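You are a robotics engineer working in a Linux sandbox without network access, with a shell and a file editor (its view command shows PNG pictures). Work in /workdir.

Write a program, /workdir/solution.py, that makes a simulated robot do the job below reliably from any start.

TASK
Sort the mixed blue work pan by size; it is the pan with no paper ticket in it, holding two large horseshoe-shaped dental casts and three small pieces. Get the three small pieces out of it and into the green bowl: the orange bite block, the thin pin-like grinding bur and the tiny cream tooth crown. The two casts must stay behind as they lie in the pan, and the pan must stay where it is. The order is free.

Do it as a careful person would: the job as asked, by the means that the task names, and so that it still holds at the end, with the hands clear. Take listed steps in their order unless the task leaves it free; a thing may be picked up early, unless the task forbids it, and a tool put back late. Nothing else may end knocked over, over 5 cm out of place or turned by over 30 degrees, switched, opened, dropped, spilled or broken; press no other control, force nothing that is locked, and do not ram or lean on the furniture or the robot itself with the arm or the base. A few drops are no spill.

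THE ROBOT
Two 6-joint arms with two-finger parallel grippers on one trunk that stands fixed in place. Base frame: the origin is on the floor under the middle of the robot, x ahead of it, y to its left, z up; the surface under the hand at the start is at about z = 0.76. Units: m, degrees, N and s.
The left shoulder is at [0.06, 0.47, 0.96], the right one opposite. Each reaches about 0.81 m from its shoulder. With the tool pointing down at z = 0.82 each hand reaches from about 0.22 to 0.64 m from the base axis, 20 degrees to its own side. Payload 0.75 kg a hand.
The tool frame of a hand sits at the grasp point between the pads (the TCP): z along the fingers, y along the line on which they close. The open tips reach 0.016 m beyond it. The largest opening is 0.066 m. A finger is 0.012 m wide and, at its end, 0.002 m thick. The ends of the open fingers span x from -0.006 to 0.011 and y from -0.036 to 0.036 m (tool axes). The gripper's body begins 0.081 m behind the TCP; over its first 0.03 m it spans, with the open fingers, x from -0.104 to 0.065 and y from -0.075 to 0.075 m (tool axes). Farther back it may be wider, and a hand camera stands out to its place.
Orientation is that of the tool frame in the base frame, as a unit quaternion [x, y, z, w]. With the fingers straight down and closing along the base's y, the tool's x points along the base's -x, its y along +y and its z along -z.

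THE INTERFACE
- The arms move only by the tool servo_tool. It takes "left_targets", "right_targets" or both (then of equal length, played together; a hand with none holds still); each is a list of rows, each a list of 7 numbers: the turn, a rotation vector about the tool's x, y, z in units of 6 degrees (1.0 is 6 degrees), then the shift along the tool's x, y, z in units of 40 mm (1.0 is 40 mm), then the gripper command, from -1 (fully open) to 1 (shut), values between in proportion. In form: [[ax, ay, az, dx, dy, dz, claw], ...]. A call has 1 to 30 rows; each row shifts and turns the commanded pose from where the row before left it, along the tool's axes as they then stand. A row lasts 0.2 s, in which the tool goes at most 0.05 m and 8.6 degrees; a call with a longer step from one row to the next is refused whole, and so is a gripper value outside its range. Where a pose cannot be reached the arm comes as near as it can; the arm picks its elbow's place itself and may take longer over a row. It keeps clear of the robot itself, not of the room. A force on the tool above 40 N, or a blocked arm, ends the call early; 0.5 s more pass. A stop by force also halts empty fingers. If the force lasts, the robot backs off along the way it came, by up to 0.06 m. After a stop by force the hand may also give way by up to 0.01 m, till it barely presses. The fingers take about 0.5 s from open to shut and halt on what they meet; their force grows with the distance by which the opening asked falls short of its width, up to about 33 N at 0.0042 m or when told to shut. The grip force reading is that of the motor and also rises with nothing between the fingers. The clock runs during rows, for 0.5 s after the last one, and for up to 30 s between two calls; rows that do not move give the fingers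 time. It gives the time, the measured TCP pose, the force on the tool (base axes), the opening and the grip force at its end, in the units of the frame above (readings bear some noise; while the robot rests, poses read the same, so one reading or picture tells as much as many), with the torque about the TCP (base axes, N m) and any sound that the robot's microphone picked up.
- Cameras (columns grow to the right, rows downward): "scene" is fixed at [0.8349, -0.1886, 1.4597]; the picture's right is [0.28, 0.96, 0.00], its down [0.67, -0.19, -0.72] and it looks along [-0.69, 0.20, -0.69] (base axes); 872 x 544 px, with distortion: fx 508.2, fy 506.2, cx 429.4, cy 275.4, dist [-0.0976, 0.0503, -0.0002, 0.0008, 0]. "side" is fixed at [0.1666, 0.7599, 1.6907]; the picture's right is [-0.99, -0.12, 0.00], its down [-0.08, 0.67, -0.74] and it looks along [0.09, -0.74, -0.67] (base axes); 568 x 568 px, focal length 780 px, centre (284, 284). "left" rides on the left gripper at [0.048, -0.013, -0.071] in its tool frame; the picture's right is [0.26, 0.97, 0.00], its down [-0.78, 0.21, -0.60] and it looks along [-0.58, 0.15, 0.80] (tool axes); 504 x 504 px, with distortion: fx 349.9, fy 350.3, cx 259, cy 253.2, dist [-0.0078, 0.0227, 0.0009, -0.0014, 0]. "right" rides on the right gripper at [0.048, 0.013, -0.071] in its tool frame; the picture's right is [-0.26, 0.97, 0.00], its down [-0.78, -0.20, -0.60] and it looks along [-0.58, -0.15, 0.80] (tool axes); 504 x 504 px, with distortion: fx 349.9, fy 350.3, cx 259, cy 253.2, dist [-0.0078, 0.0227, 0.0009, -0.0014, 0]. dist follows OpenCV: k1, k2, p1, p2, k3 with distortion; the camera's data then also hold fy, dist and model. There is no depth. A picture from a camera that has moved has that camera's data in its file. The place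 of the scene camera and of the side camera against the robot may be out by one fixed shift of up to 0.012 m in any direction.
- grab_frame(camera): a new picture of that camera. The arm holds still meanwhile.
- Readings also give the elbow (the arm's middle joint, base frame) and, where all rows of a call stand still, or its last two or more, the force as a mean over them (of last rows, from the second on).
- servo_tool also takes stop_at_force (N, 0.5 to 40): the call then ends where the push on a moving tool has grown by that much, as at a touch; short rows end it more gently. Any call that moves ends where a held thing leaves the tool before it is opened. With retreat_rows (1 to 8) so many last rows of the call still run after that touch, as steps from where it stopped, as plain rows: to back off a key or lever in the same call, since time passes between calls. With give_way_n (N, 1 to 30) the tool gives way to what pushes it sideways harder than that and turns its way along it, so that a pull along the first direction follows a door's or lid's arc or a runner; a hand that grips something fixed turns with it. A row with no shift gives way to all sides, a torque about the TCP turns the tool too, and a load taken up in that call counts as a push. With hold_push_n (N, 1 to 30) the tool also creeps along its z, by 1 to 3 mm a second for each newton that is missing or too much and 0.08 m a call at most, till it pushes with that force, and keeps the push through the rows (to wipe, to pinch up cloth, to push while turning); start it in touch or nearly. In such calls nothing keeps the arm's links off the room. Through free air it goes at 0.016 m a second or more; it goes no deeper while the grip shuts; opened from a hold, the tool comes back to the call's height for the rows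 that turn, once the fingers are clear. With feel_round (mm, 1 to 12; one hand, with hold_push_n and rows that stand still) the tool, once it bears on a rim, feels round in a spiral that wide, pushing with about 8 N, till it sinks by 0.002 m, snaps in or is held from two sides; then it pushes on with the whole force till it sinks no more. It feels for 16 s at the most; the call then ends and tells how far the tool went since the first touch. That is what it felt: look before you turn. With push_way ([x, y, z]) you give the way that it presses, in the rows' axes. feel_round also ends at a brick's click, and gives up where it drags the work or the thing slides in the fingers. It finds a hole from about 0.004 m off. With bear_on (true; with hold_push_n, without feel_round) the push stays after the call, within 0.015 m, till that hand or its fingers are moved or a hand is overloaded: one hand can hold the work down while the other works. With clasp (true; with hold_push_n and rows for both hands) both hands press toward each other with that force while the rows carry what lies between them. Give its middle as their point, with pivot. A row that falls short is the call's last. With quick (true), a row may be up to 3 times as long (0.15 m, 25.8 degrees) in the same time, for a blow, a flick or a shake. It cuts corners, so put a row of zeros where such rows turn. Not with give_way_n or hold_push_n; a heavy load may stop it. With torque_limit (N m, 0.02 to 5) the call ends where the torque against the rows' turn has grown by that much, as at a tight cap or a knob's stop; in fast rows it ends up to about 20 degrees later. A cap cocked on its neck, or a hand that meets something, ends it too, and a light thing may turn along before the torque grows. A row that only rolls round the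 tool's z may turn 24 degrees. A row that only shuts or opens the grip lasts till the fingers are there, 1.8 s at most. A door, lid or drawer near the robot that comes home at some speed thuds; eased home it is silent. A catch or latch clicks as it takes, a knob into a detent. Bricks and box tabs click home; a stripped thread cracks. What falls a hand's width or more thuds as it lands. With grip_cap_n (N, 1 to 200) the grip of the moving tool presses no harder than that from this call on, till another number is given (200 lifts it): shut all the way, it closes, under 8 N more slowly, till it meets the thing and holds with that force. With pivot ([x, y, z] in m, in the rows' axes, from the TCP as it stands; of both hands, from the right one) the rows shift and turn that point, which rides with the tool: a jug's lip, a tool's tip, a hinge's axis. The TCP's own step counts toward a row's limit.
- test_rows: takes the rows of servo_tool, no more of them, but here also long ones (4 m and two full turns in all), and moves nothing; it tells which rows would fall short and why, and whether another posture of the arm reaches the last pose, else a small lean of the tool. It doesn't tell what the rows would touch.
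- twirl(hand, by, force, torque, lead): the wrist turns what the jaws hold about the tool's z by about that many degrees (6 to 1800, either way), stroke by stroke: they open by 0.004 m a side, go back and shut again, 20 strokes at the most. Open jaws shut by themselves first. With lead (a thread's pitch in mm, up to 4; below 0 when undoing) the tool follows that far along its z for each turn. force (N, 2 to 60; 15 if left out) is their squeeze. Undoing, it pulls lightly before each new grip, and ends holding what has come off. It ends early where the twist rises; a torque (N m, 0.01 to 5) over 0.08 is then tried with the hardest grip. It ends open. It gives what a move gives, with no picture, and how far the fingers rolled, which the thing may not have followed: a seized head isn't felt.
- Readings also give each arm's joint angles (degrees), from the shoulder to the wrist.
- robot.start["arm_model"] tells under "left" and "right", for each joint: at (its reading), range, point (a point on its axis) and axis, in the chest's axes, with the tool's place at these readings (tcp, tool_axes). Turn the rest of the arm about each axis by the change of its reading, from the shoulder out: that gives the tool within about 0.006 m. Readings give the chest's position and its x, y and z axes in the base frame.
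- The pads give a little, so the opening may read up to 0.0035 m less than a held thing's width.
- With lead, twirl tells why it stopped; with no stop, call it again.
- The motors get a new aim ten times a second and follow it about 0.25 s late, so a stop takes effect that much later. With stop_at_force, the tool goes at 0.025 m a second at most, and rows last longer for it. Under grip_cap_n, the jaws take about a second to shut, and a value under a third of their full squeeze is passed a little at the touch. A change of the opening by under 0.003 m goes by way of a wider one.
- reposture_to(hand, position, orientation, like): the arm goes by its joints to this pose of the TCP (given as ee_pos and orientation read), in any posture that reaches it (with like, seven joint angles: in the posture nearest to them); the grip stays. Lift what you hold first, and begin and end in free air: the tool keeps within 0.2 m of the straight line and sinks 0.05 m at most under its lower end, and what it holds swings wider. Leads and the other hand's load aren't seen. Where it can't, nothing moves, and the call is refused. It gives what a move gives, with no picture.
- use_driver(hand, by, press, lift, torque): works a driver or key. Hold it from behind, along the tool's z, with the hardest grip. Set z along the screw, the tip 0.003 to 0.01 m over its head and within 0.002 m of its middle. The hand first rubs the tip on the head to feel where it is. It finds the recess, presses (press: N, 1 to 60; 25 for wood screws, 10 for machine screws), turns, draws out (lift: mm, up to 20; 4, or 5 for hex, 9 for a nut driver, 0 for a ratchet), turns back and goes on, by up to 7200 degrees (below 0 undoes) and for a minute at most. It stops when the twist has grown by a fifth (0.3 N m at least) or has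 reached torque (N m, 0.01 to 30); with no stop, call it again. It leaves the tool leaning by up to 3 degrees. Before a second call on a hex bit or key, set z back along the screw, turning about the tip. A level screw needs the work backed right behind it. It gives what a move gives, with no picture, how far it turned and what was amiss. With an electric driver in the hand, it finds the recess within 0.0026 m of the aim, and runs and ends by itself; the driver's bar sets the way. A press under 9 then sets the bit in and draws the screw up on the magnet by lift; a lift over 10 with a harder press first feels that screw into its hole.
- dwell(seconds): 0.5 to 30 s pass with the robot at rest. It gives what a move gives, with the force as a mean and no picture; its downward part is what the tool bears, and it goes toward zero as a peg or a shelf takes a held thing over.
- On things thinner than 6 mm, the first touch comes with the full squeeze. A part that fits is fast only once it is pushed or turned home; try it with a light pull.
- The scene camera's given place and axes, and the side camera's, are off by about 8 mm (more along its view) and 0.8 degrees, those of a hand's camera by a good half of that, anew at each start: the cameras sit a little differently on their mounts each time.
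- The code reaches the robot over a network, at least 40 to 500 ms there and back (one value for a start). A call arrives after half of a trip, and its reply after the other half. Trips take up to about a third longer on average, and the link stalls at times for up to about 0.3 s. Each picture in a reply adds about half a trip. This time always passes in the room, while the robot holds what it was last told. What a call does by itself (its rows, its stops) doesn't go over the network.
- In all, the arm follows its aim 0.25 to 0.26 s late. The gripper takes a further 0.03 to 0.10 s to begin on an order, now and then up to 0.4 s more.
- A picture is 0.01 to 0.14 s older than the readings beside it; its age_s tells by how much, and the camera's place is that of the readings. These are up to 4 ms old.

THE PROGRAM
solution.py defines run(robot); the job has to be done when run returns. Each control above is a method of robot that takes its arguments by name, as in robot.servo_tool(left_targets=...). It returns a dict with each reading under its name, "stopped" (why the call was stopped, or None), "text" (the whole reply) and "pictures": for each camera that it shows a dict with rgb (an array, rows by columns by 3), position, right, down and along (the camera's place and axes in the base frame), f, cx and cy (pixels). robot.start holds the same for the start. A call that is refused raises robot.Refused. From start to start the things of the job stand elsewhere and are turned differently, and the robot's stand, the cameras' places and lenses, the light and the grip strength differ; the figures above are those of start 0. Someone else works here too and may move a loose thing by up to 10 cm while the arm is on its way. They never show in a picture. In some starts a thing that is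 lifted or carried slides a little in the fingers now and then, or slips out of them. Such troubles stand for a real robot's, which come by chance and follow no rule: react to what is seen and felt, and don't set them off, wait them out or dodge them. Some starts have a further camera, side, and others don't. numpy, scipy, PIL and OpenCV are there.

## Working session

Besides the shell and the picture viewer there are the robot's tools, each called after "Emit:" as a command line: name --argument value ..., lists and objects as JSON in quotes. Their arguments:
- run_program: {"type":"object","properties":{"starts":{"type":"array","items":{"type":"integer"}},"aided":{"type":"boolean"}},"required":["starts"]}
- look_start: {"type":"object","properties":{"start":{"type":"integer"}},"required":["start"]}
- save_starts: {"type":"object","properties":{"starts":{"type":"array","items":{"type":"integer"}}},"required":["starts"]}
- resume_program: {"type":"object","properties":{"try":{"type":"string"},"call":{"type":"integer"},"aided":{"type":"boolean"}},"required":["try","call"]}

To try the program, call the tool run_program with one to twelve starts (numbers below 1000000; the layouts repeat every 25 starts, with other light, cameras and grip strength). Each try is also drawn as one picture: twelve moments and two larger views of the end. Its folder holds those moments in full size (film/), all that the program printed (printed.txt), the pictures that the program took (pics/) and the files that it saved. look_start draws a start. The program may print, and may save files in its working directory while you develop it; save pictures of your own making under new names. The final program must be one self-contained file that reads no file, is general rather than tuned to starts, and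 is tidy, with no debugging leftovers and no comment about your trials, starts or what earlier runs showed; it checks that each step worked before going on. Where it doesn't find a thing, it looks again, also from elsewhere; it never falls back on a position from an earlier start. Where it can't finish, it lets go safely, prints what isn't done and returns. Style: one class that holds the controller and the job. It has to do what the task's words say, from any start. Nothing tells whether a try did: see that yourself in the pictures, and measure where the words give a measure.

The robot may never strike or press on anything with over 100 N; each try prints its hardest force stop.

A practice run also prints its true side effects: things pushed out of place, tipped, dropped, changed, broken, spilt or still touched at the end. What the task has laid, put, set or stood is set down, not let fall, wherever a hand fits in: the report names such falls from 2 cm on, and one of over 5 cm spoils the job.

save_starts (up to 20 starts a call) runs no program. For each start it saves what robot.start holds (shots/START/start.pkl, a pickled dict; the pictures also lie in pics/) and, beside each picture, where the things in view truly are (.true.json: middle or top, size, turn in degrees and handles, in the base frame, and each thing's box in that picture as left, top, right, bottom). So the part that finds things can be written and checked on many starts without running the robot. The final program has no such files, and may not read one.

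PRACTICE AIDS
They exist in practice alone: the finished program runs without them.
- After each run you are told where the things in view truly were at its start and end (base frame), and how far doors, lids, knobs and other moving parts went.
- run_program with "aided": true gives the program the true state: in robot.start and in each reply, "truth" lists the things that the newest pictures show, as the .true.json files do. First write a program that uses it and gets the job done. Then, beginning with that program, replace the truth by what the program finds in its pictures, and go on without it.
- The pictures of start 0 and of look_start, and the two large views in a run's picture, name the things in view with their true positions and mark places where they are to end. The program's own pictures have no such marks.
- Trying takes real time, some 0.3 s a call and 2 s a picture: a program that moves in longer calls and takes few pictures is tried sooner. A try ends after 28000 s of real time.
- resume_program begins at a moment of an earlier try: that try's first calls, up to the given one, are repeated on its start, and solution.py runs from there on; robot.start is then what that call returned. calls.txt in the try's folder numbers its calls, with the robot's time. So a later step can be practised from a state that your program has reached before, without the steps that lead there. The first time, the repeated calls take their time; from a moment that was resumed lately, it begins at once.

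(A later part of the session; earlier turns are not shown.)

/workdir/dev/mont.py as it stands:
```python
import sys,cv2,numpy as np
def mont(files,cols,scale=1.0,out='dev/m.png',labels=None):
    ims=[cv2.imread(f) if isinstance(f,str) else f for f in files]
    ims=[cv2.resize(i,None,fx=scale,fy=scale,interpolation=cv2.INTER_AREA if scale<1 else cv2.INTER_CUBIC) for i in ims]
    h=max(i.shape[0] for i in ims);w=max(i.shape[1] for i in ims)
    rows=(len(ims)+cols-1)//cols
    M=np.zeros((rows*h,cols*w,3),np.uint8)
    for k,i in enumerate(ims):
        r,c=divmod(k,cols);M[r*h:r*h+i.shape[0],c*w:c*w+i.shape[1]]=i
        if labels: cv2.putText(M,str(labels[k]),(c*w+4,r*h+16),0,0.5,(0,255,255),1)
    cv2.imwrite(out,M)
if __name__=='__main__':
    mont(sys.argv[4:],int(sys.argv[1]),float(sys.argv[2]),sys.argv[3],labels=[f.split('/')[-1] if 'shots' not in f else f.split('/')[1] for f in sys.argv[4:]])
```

View /workdir/dev/m1.png

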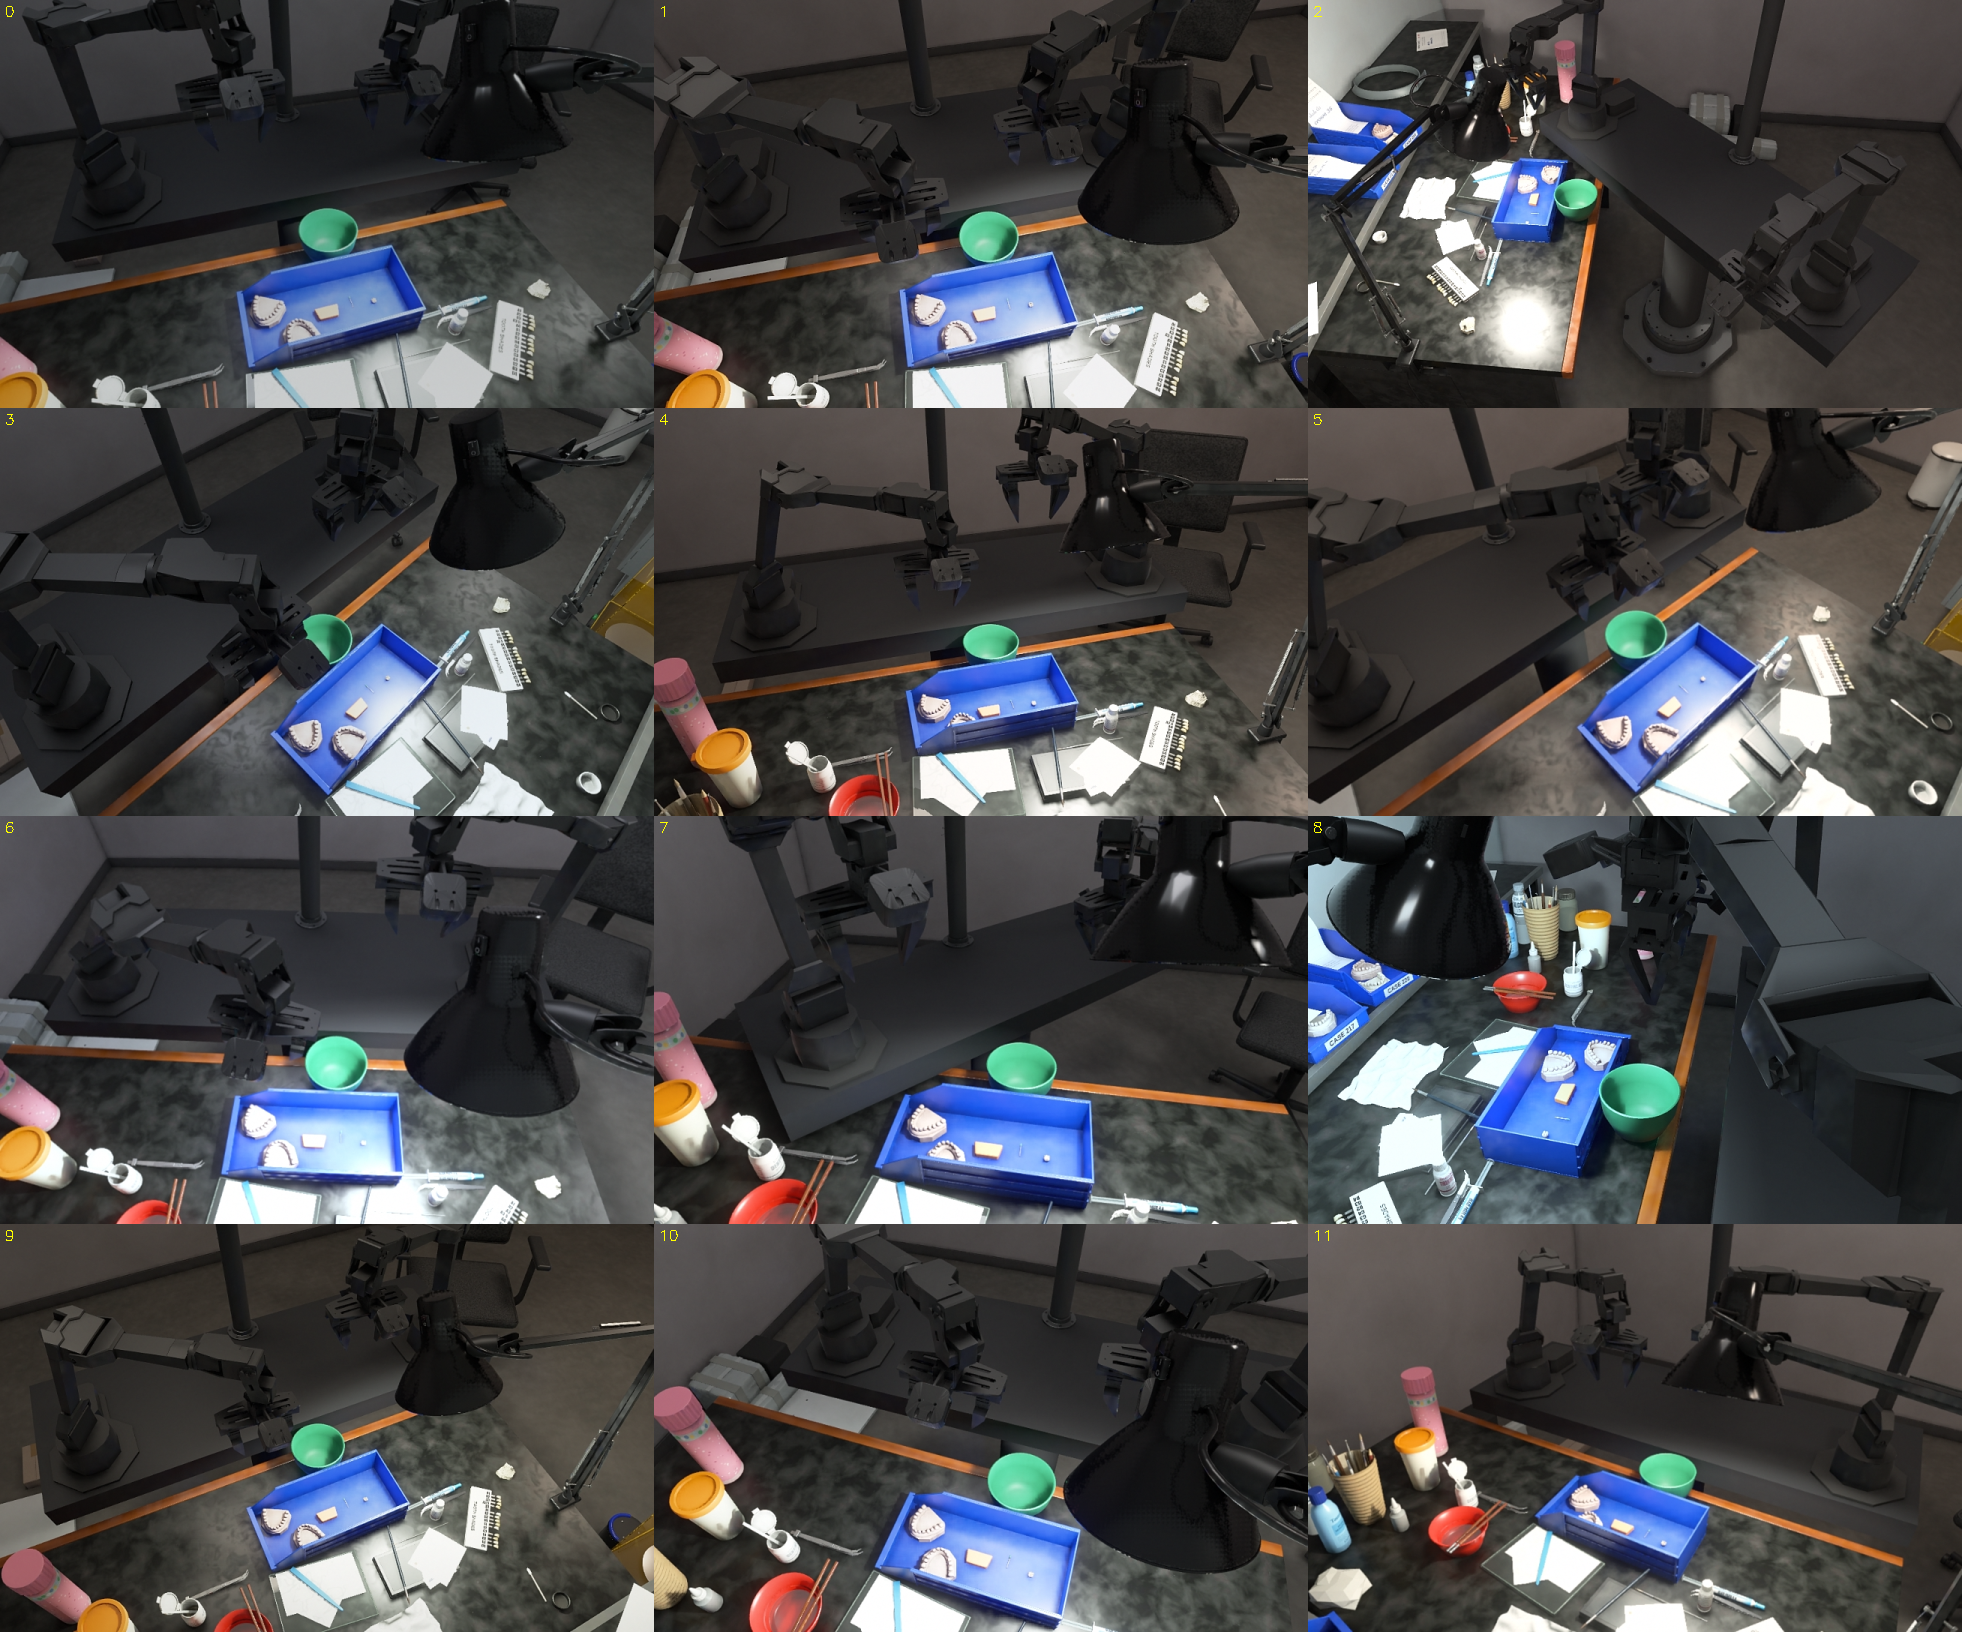

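View /workdir/dev/m2.png

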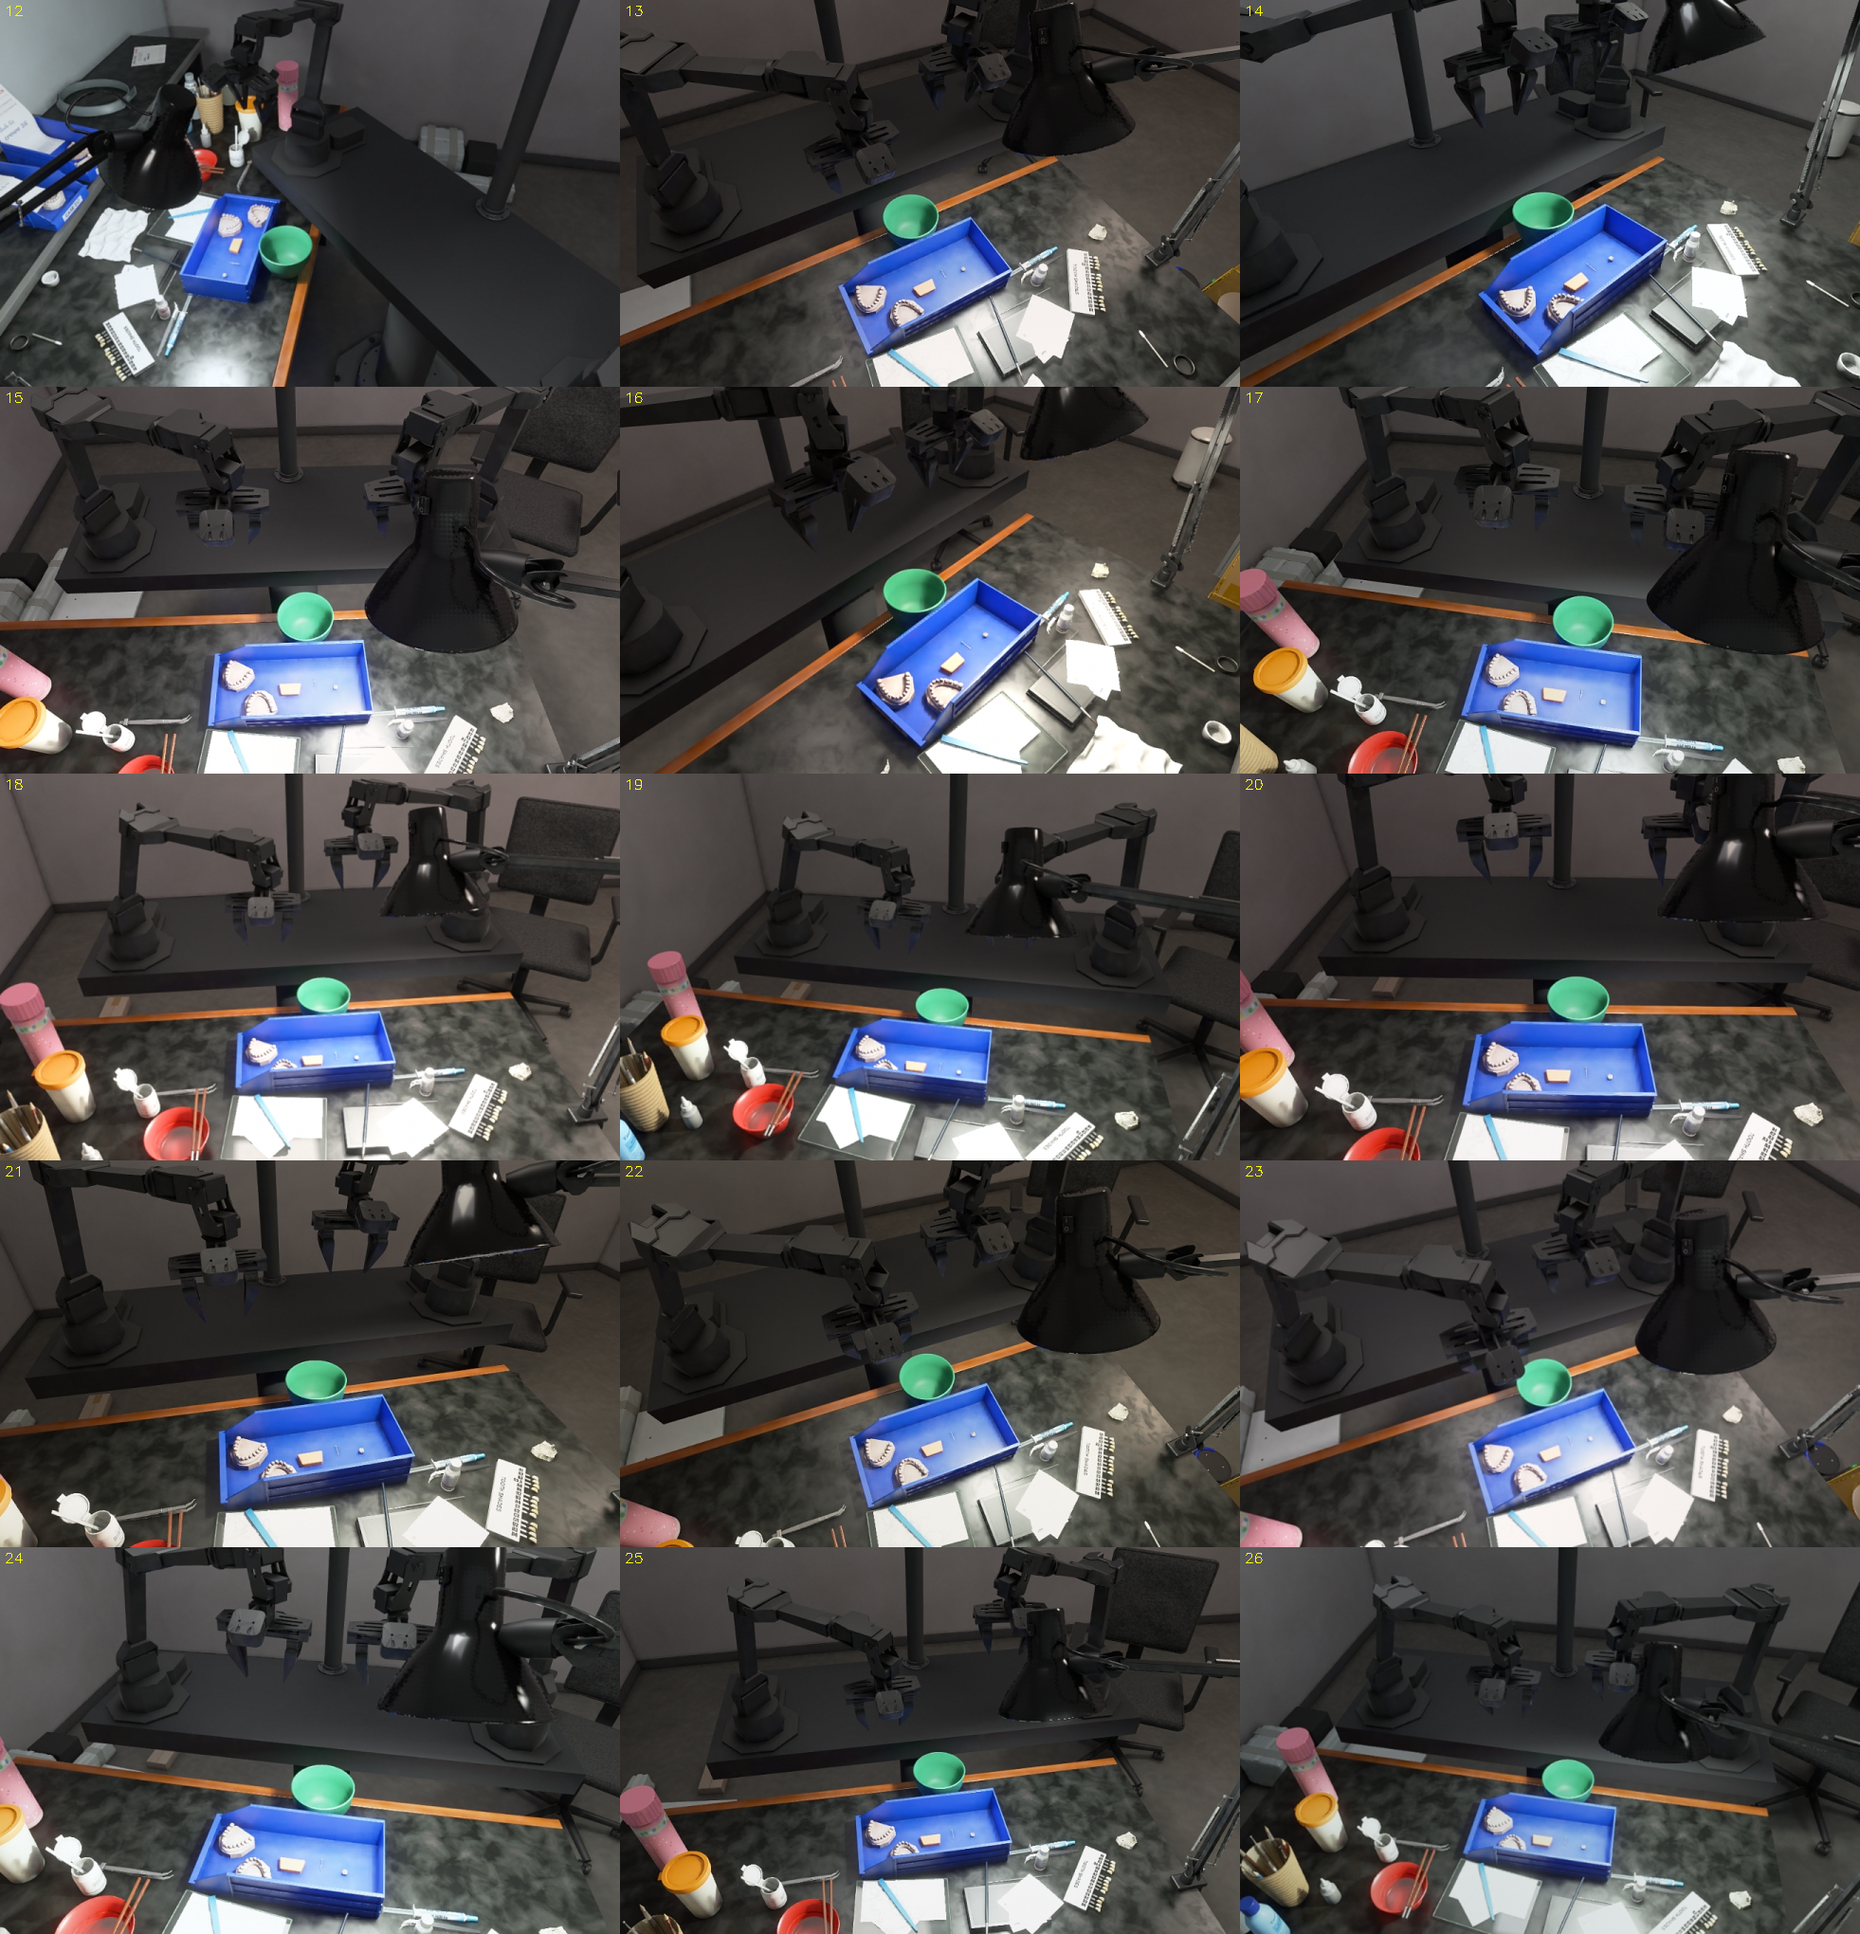

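```bash
cd /workdir; cat > dev/common.py <<'E'
import json,glob,pickle,os,numpy as np,cv2
def load(s):
    d=pickle.load(open(f'/workdir/shots/{s}/start.pkl','rb'))
    tr={c:json.load(open(f'/workdir/shots/{s}/pics/000_{c}.true.json'))['things'] for c in d['pictures']}
    return d,tr
def allthings(tr):
    th={}
    for c in tr:
        for t in tr[c]: th[t['name'] if t['name'] not in('dental cast',) else t['name']+str(t['centre'])]=t
    return th
def KD(p):
    return np.array([[p['f'],0,p['cx']],[0,p.get('fy',p['f']),p['cy']],[0,0,1.]]),np.array(p.get('dist',np.zeros(5)),float)
def RT(p):
    R=np.array([p['right'],p['down'],p['along']],float).T
    u,s,v=np.linalg.svd(R); return u@v,np.array(p['position'],float)
def proj(p,X,R=None,t=None):
    K,D=KD(p)
    if R is None: R,t=RT(p)
    Xc=(np.atleast_2d(X)-t)@R
    return cv2.projectPoints(Xc.astype(float),np.zeros(3),np.zeros(3),K,D)[0][:,0]
E
python3 - <<'E'
import sys; sys.path.insert(0,'dev')
from common import *
for s in range(24,40):
    d,tr=load(s); th=allthings(tr)
    print(s,len(d['pictures']),[(th[n]['centre'][:2]) if n in th else None for n in ('blue work pan','green mixing bowl','bite block','grinding bur','porcelain crown','lamp head')], d['pictures']['right']['rgb'].shape,d['pictures']['right']['f'],d['pictures']['scene']['rgb'].shape,d['pictures']['scene']['f'])
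from scipy.spatial.transform import Rotation as Ro
for s in range(6):
    d,tr=load(s)
    for h in('left','right'):
        R=Ro.from_quat(d[h+'_orientation']).as_matrix(); Rc,t=RT(d['pictures'][h])
        print(s,h,np.round(R.T@(t-d[h+'_ee_pos']),4),np.round((R.T@Rc)[:,2],3),np.round((R.T@Rc)[:,0],3),d['pictures'][h]['f'])
import cv2
a=cv2.imread('shots/20/pics/000_scene.png')[20:220,250:650]
b=cv2.imread('shots/8/pics/000_scene.png')[0:300,280:680]
c=cv2.imread('shots/0/pics/000_side.png')[0:300,130:430]
g=lambda x:(255*(x/255.)**0.5).astype(np.uint8)
from mont import mont
mont([g(a),g(b),g(c),g(cv2.imread('shots/2/pics/000_side.png')[0:300,130:530])],2,2.0,'dev/m1.png')
E
```

```text
24 4 [[0.455, -0.01], [0.312, 0.03], [0.456, -0.01], [0.442, 0.045], [0.455, 0.09], [0.473, 0.19]] (504, 504, 3) 349.9 (544, 872, 3) 559.7
25 4 [[0.455, -0.06], [0.303, -0.014], [0.456, -0.06], [0.442, -0.005], [0.455, 0.04], [0.473, 0.14]] (504, 504, 3) 349.9 (544, 872, 3) 663.3
26 4 [[0.405, 0.04], [0.262, 0.08], [0.406, 0.04], [0.392, 0.095], [0.405, 0.14], [0.423, 0.24]] (504, 504, 3) 349.9 (544, 872, 3) 663.3
27 4 [[0.385, -0.329], [0.313, -0.199], [0.386, -0.329], [0.415, -0.28], [0.456, -0.258], [0.539, -0.2]] (504, 504, 3) 349.9 (544, 872, 3) 663.3
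28 4 [[0.455, -0.06], [0.312, -0.02], [0.456, -0.06], [0.442, -0.005], [0.455, 0.04], [0.473, 0.14]] (504, 504, 3) 349.9 (544, 872, 3) 663.3
29 4 [[0.405, -0.01], [0.262, 0.03], [0.406, -0.01], [0.392, 0.045], [0.405, 0.09], [0.423, 0.19]] (504, 504, 3) 349.9 (544, 872, 3) 584.3
30 4 [[0.455, -0.01], [0.312, 0.03], [0.456, -0.01], [0.442, 0.045], [0.455, 0.09], [0.473, 0.19]] (504, 504, 3) 349.9 (544, 872, 3) 663.3
31 4 [[0.405, 0.04], [0.262, 0.08], [0.406, 0.04], [0.392, 0.095], [0.405, 0.14], [0.423, 0.24]] (504, 504, 3) 349.9 (544, 872, 3) 508.7
32 4 [[0.385, -0.329], [0.313, -0.199], [0.386, -0.33], [0.415, -0.281], [0.456, -0.258], [0.539, -0.2]] (504, 504, 3) 349.9 (544, 872, 3) 652.5
33 4 [[0.455, -0.06], [0.312, -0.02], [0.456, -0.06], [0.442, -0.005], [0.455, 0.04], [0.473, 0.14]] (504, 504, 3) 349.9 (544, 872, 3) 530.5
34 4 [[0.405, -0.01], [0.262, 0.03], [0.406, -0.01], [0.392, 0.045], [0.405, 0.09], [0.423, 0.19]] (504, 504, 3) 349.9 (544, 872, 3) 663.3
35 4 [[0.455, -0.01], [0.312, 0.03], [0.456, -0.01], [0.442, 0.045], [0.455, 0.09], [0.473, 0.19]] (504, 504, 3) 349.9 (544, 872, 3) 515.6
36 4 [[0.405, 0.04], [0.262, 0.08], [0.406, 0.04], [0.392, 0.095], [0.405, 0.14], [0.423, 0.24]] (504, 504, 3) 349.9 (544, 872, 3) 513.4
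37 4 [[0.385, -0.329], [0.313, -0.199], [0.386, -0.33], [0.415, -0.281], [0.456, -0.258], [0.539, -0.2]] (504, 504, 3) 349.9 (544, 872, 3) 660.2
38 4 [[0.455, -0.06], [0.312, -0.02], [0.456, -0.06], [0.442, -0.005], [0.455, 0.04], [0.473, 0.14]] (504, 504, 3) 349.9 (544, 872, 3) 552.3
39 4 [[0.405, -0.01], [0.262, 0.03], [0.406, -0.01], [0.392, 0.045], [0.405, 0.09], [0.423, 0.19]] (504, 504, 3) 349.9 (544, 872, 3) 663.3
0 left [ 0.0486 -0.0119 -0.0718] [-0.576  0.154  0.803] [ 0.259  0.966 -0.   ] 349.9
0 right [ 0.0482  0.013  -0.0706] [-0.576 -0.153  0.803] [-0.254  0.967  0.002] 349.9
1 left [ 0.0491 -0.0132 -0.0716] [-0.578  0.152  0.802] [0.254 0.967 0.   ] 349.9
1 right [ 0.0486  0.0127 -0.0708] [-0.576 -0.155  0.803] [-0.257  0.966  0.002] 349.9
2 left [ 0.0483 -0.0115 -0.072 ] [-0.577  0.155  0.802] [ 0.258  0.966 -0.001] 349.9
2 right [ 0.0484  0.0128 -0.0705] [-0.578 -0.151  0.802] [-0.254  0.967 -0.001] 349.9
3 left [ 0.0472 -0.0132 -0.072 ] [-0.577  0.152  0.803] [0.255 0.967 0.   ] 349.9
3 right [ 0.0478  0.0125 -0.0706] [-0.576 -0.154  0.803] [-0.257  0.966  0.001] 349.9
4 left [ 0.0474 -0.0121 -0.0717] [-0.578  0.151  0.802] [0.254 0.967 0.001] 349.9
4 right [ 0.0475  0.0129 -0.0704] [-0.576 -0.155  0.802] [-0.257  0.966  0.002] 349.9
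5 left [ 0.0469 -0.0125 -0.072 ] [-0.577  0.153  0.802] [ 0.256  0.967 -0.   ] 349.9
5 right [ 0.048   0.0127 -0.0707] [-0.578 -0.152  0.801] [-0.256  0.967 -0.001] 349.9
```

View /workdir/dev/m1.png

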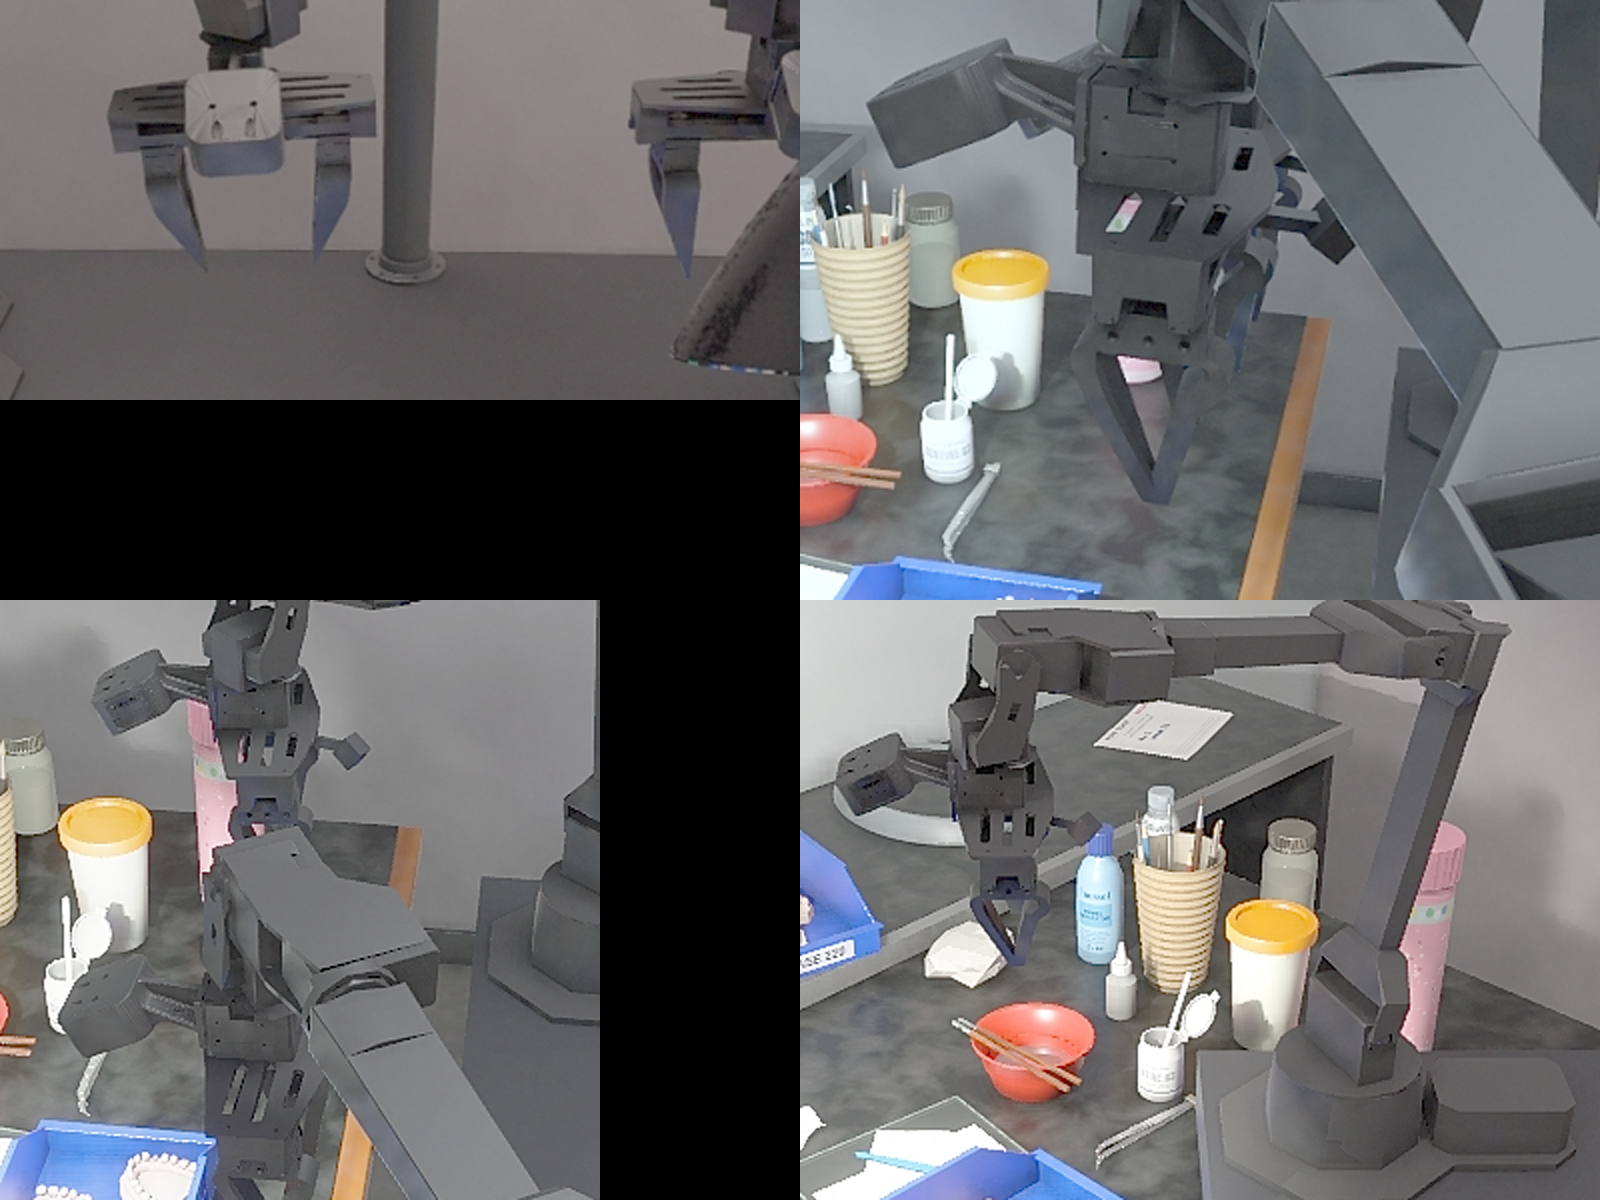

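```bash
cd /workdir; cat > dev/a1.py <<'E'
import sys; sys.path.insert(0,'dev')
from common import *
from scipy.spatial.transform import Rotation as Ro
from scipy.optimize import least_squares
# true hand camera pose from boxes of small things
small=('bite block','grinding bur','porcelain crown','lid','syringe cap','dental cast','thinner bottle')
for s in range(0,40):
    d,tr=load(s)
    out=''
    for c in('left','right','scene'):
        p=d['pictures'][c]
        T=[t for t in tr[c] if t['name'] in small and min(t['box'])>1 and max(t['box'][2:])<p['rgb'].shape[1]-2]
        if len(T)<3: out+=' '*40; continue
        X=np.array([t['centre'] for t in T]); uv=np.array([[(t['box'][0]+t['box'][2])/2,(t['box'][1]+t['box'][3])/2] for t in T])
        e=(uv-proj(p,X))
        out+=f' {c} n={len(T)} px off {np.round(e.mean(0),1)} sd {np.round(e.std(0),1)}'
    if s<14: print(s,out)
m=d['arm_model']['right']; P=np.array(m['point'])
print(np.linalg.norm(P[3]-P[1]),np.linalg.norm(P[5]-P[3]),np.linalg.norm(np.array(m['tcp'])-P[5]))
for s in (0,1,2,4,5):
    d,tr=load(s); th=allthings(tr)
    for n in('bite block','grinding bur','porcelain crown','green mixing bowl'):
        c=np.array(th[n]['centre'])
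        print(s,n,[round(float(np.hypot(c[0]-.06,c[1]-y)),3) for y in(.47,-.47)])
E
python3 dev/a1.py; python3 dev/mont.py 4 0.8 dev/m1.png shots/{1,2,4,5}/pics/000_left.png shots/{1,2,4,5}/pics/000_right.png
```

```text
Traceback (most recent call last):
  File "/workdir/dev/a1.py", line 12, in <module>
    T=[t for t in tr[c] if t['name'] in small and min(t['box'])>1 and max(t['box'][2:])<p['rgb'].shape[1]-2]
                                                      ~^^^^^^^
KeyError: 'box'
```

View /workdir/dev/m1.png

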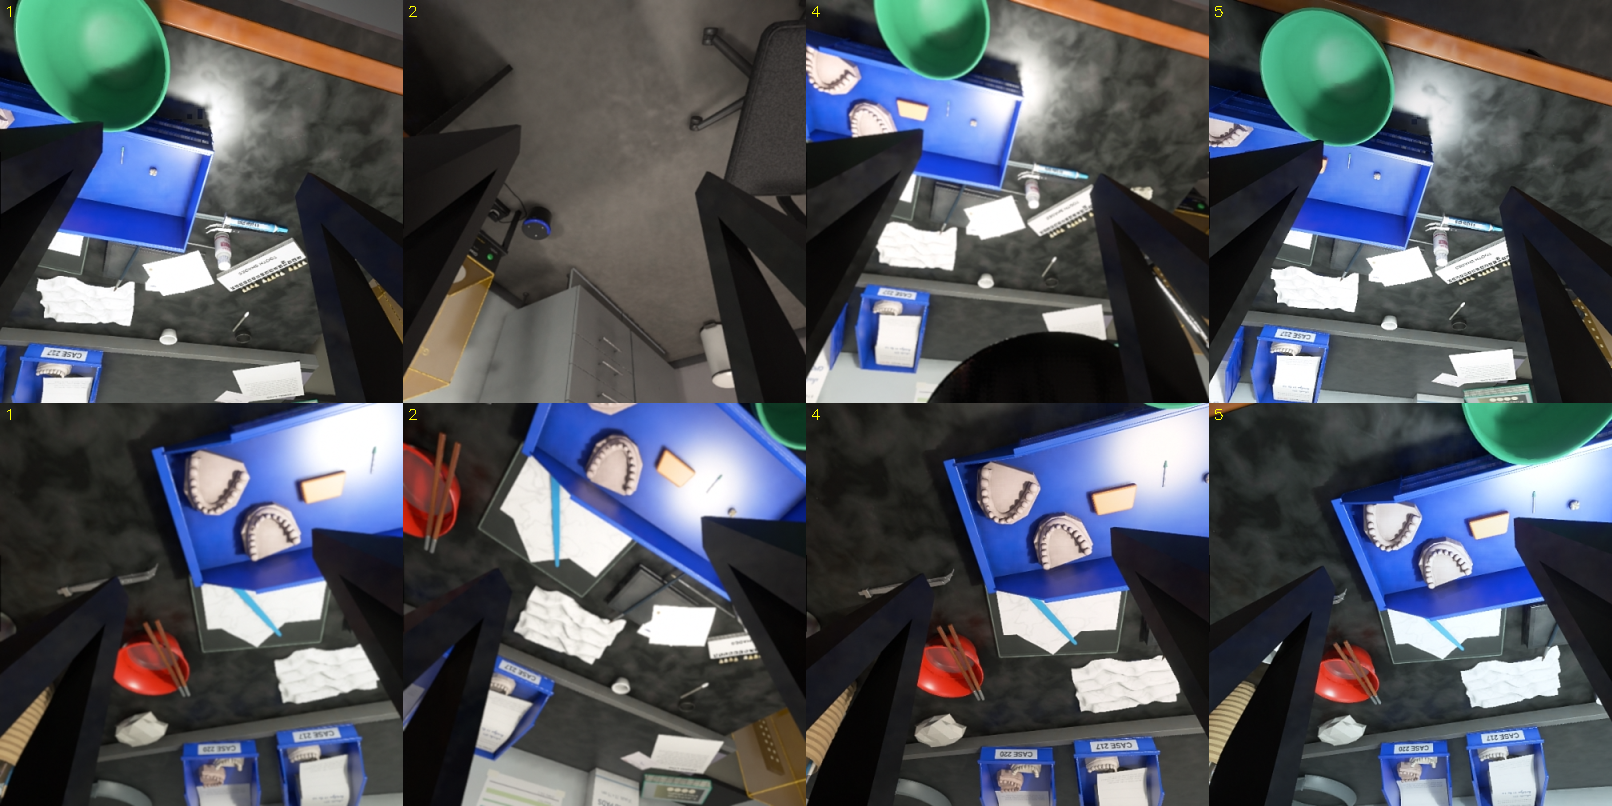

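```bash
cd /workdir; sed -i "s/if t\['name'\] in small and/if 'box' in t and t['name'] in small and/" dev/a1.py; python3 dev/a1.py
```

```text
0  left n=5 px off [6.9 9.7] sd [2.  3.6] right n=3 px off [-8.1  5.5] sd [6.1 4.1] scene n=8 px off [-3.7 -1.3] sd [1.1 1.7]
1                                          right n=4 px off [-8.2 -1.1] sd [2.5 4.3] scene n=5 px off [7.7 0.4] sd [1.1 0.9]
2                                          right n=4 px off [ 32.5 -23.4] sd [4.3 5. ] scene n=3 px off [-2.9 -3.3] sd [0.5 0.6]
3                                          right n=4 px off [ 2.5 -9.9] sd [1.8 2.1] scene n=5 px off [8.7 5.3] sd [1.8 2.4]
4  left n=4 px off [ 5.2 -4.4] sd [2.1 1. ] right n=4 px off [15.3 -0.3] sd [1.4 5. ] scene n=4 px off [ 4.3 -5. ] sd [1.5 3.4]
5  left n=3 px off [20.4 -2.2] sd [8.5 1.5] right n=5 px off [ -3.6 -15.2] sd [1.3 0.8] scene n=5 px off [11.7  1.5] sd [1.9 2.6]
6  left n=3 px off [14.3  2.7] sd [6.5 3.2] right n=4 px off [ 18.8 -21. ] sd [3.5 9.8] scene n=4 px off [ 2.4 -0.4] sd [1.  0.8]
7                                          right n=3 px off [-1.1 12. ] sd [2.5 1.4] scene n=5 px off [ 3.  -6.6] sd [0.3 3.5]
8  left n=6 px off [  0.5 -21.3] sd [0.9 5.6] right n=4 px off [-4.8  8.3] sd [3.  1.7] scene n=7 px off [-4.3 -5.2] sd [0.8 2.1]
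9  left n=4 px off [ 8.8 -2.7] sd [1.1 9.9] right n=4 px off [ 10.6 -28.4] sd [4.9 4. ] scene n=4 px off [ -1.6 -10.4] sd [1.4 0.3]
10                                          right n=4 px off [ 19.3 -16.4] sd [4.3 1.9] scene n=5 px off [11.8 -6. ] sd [1.9 2. ]
11  left n=5 px off [  7.2 -12.7] sd [1.1 4.7] right n=5 px off [-11.3  -6.7] sd [2.7 0.9] scene n=5 px off [-0.5 -5.5] sd [2.2 3.2]
12                                          right n=4 px off [ 15.4 -12.2] sd [2.6 5.4] scene n=4 px off [ 1. -2.] sd [0.6 1.3]
13                                          right n=5 px off [-0.5  6.2] sd [1.6 3.8] scene n=6 px off [-6.8 -0.6] sd [1.4 1. ]
0.30581934209595046 0.30003716436468336 0.199818517660401
0 bite block [0.662, 0.57]
0 grinding bur [0.61, 0.602]
0 porcelain crown [0.584, 0.645]
0 green mixing bowl [0.542, 0.517]
1 bite block [0.552, 0.616]
1 grinding bur [0.501, 0.655]
1 porcelain crown [0.477, 0.701]
1 green mixing bowl [0.439, 0.586]
2 bite block [0.864, 0.355]
2 grinding bur [0.831, 0.402]
2 porcelain crown [0.829, 0.449]
2 green mixing bowl [0.715, 0.371]
4 bite block [0.592, 0.576]
4 grinding bur [0.539, 0.613]
4 porcelain crown [0.513, 0.658]
4 green mixing bowl [0.484, 0.539]
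5 bite block [0.622, 0.607]
5 grinding bur [0.571, 0.641]
5 porcelain crown [0.548, 0.685]
5 green mixing bowl [0.507, 0.56]
```

```bash
cd /workdir; cat > dev/a2.py <<'E'
import sys; sys.path.insert(0,'dev')
from common import *
from mont import mont
from scipy.spatial.transform import Rotation as Ro
# overlay a candidate lamp rim circle, cameras corrected by truth boxes
from scipy.optimize import least_squares
def fix(p,T):
    R,t=RT(p)
    T=[t_ for t_ in T if 'box' in t_ and 'size' in t_ and max(t_['size'])<0.08 and min(t_['box'])>1]
    X=np.array([t_['centre'] for t_ in T]); uv=np.array([[(t_['box'][0]+t_['box'][2])/2,(t_['box'][1]+t_['box'][3])/2] for t_ in T])
    f=lambda x:np.r_[(proj(p,X,Ro.from_rotvec(x[:3]).as_matrix()@R,t+x[3:])-uv).ravel(),x[:3]/0.012,x[3:]/0.008]
    x=least_squares(f,np.zeros(6),loss='soft_l1').x
    return Ro.from_rotvec(x[:3]).as_matrix()@R,t+x[3:]
ims=[]
a=np.linspace(0,2*np.pi,60)
for s,c in((0,'scene'),(18,'scene'),(21,'scene'),(8,'scene'),(0,'side'),(2,'scene'),(15,'scene'),(3,'scene'),(4,'side')):
    d,tr=load(s); th=allthings(tr); p=d['pictures'][c]; R,t=fix(p,tr[c])
    L=np.array(th['lamp head']['centre']); im=(255*(p['rgb'][:,:,::-1]/255.)**0.5).astype(np.uint8).copy()
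    yaw=np.radians(th['blue work pan']['yaw']); Rz=Ro.from_rotvec([0,0,yaw]).as_matrix()
    o=Rz@np.array([float(sys.argv[1]),float(sys.argv[2]),0])
    C=np.c_[L[0]+o[0]+float(sys.argv[4])*np.cos(a),L[1]+o[1]+float(sys.argv[4])*np.sin(a),0*a+float(sys.argv[3])]
    uv=proj(p,C,R,t); cv2.polylines(im,[uv.round().astype(np.int32)],True,(0,255,0),1)
    u=proj(p,L,R,t)[0]; 
    M=np.float32([[1,0,200-u[0]],[0,1,130-u[1]]]); ims.append(cv2.warpAffine(im,M,(400,330)))
mont(ims,3,1.0,'dev/m1.png')
E
python3 dev/a2.py -0.005 -0.02 1.175 0.08
```

```text
(no output)
```

View /workdir/dev/m1.png

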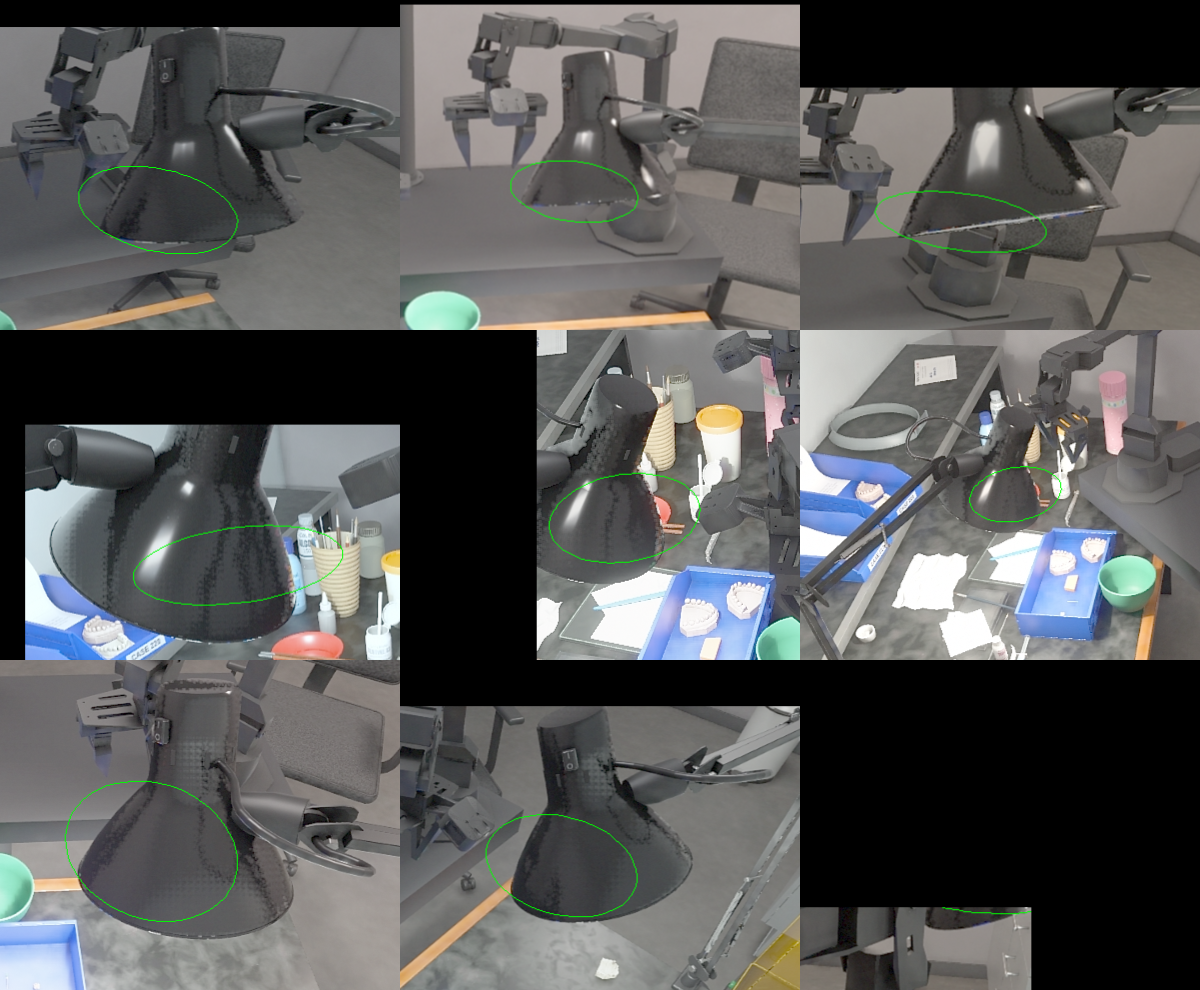

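```bash
cd /workdir; cat > dev/a3.py <<'E'
import sys; sys.argv=['',0,0,1,0.1]
exec(open('dev/a2.py').read().split("ims=[]")[0])
obs={(0,'scene',0,0):[(104,236),(200,241),(298,220)],(18,'scene',400,0):[(521,204),(590,206),(668,197)],(21,'scene',800,0):[(904,236),(1010,222),(1116,207)],
(8,'scene',0,330):[(50,520),(75,575),(130,618),(220,641),(280,630),(296,602)],(0,'side',400,330):[(545,572),(590,582),(640,572),(662,540)],(15,'scene',0,660):[(78,880),(110,918),(200,937),(270,918),(293,880)],(3,'scene',400,660):[(511,890),(540,916),(580,921),(650,905),(692,858)]}
D=[]
for (s,c,ox,oy),pts in obs.items():
    d,tr=load(s); th=allthings(tr); p=d['pictures'][c]; R,t=fix(p,tr[c]); L=np.array(th['lamp head']['centre']); u=proj(p,L,R,t)[0]
    D.append((p,R,t,L,np.array(pts)-[ox,oy]-[200,130]+u))
a=np.linspace(0,2*np.pi,1500)
def circ(x): return x[:3]+x[5]*Ro.from_rotvec([x[3],x[4],0]).apply(np.c_[np.cos(a),np.sin(a),0*a])
def f(x):
    r=[]
    for p,R,t,L,uv in D:
        q=proj(p,circ(x)+L,R,t); r+=list(np.linalg.norm(q[None]-uv[:,None],axis=2).min(1))
    return r
o=least_squares(f,[0.02,0.01,-0.08,0.1,-0.3,0.085],diff_step=1e-2); print(o.x,np.round(o.fun,1))
C=circ(o.x)+[0.473,0.14,1.257]; print(C.min(0),C.max(0),C[C[:,2].argmin()]); print(np.round(C[::125],3))
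E
python3 dev/a3.py
```

```text
[ 0.032486   -0.00161895 -0.07795918  0.06860697 -0.50403329  0.09198596] [1.5 0.3 2.3 2.6 1.1 0.8 3.5 2.2 2.9 3.8 3.1 1.4 1.7 2.5 0.8 4.4 0.8 6.3
 4.6 1.  1.9 0.3 4.5 1.6 3.5 1.6 1.6 0.7 8.4]
[0.42491971 0.04659381 1.13424131] [0.58605218 0.23016832 1.22384033] [0.42589238 0.12745964 1.13424131]
[[0.586 0.137 1.223]
 [0.574 0.183 1.22 ]
 [0.544 0.217 1.206]
 [0.504 0.23  1.185]
 [0.464 0.219 1.162]
 [0.435 0.185 1.144]
 [0.425 0.14  1.135]
 [0.437 0.094 1.138]
 [0.467 0.06  1.152]
 [0.507 0.047 1.173]
 [0.547 0.058 1.196]
 [0.576 0.091 1.215]]
```

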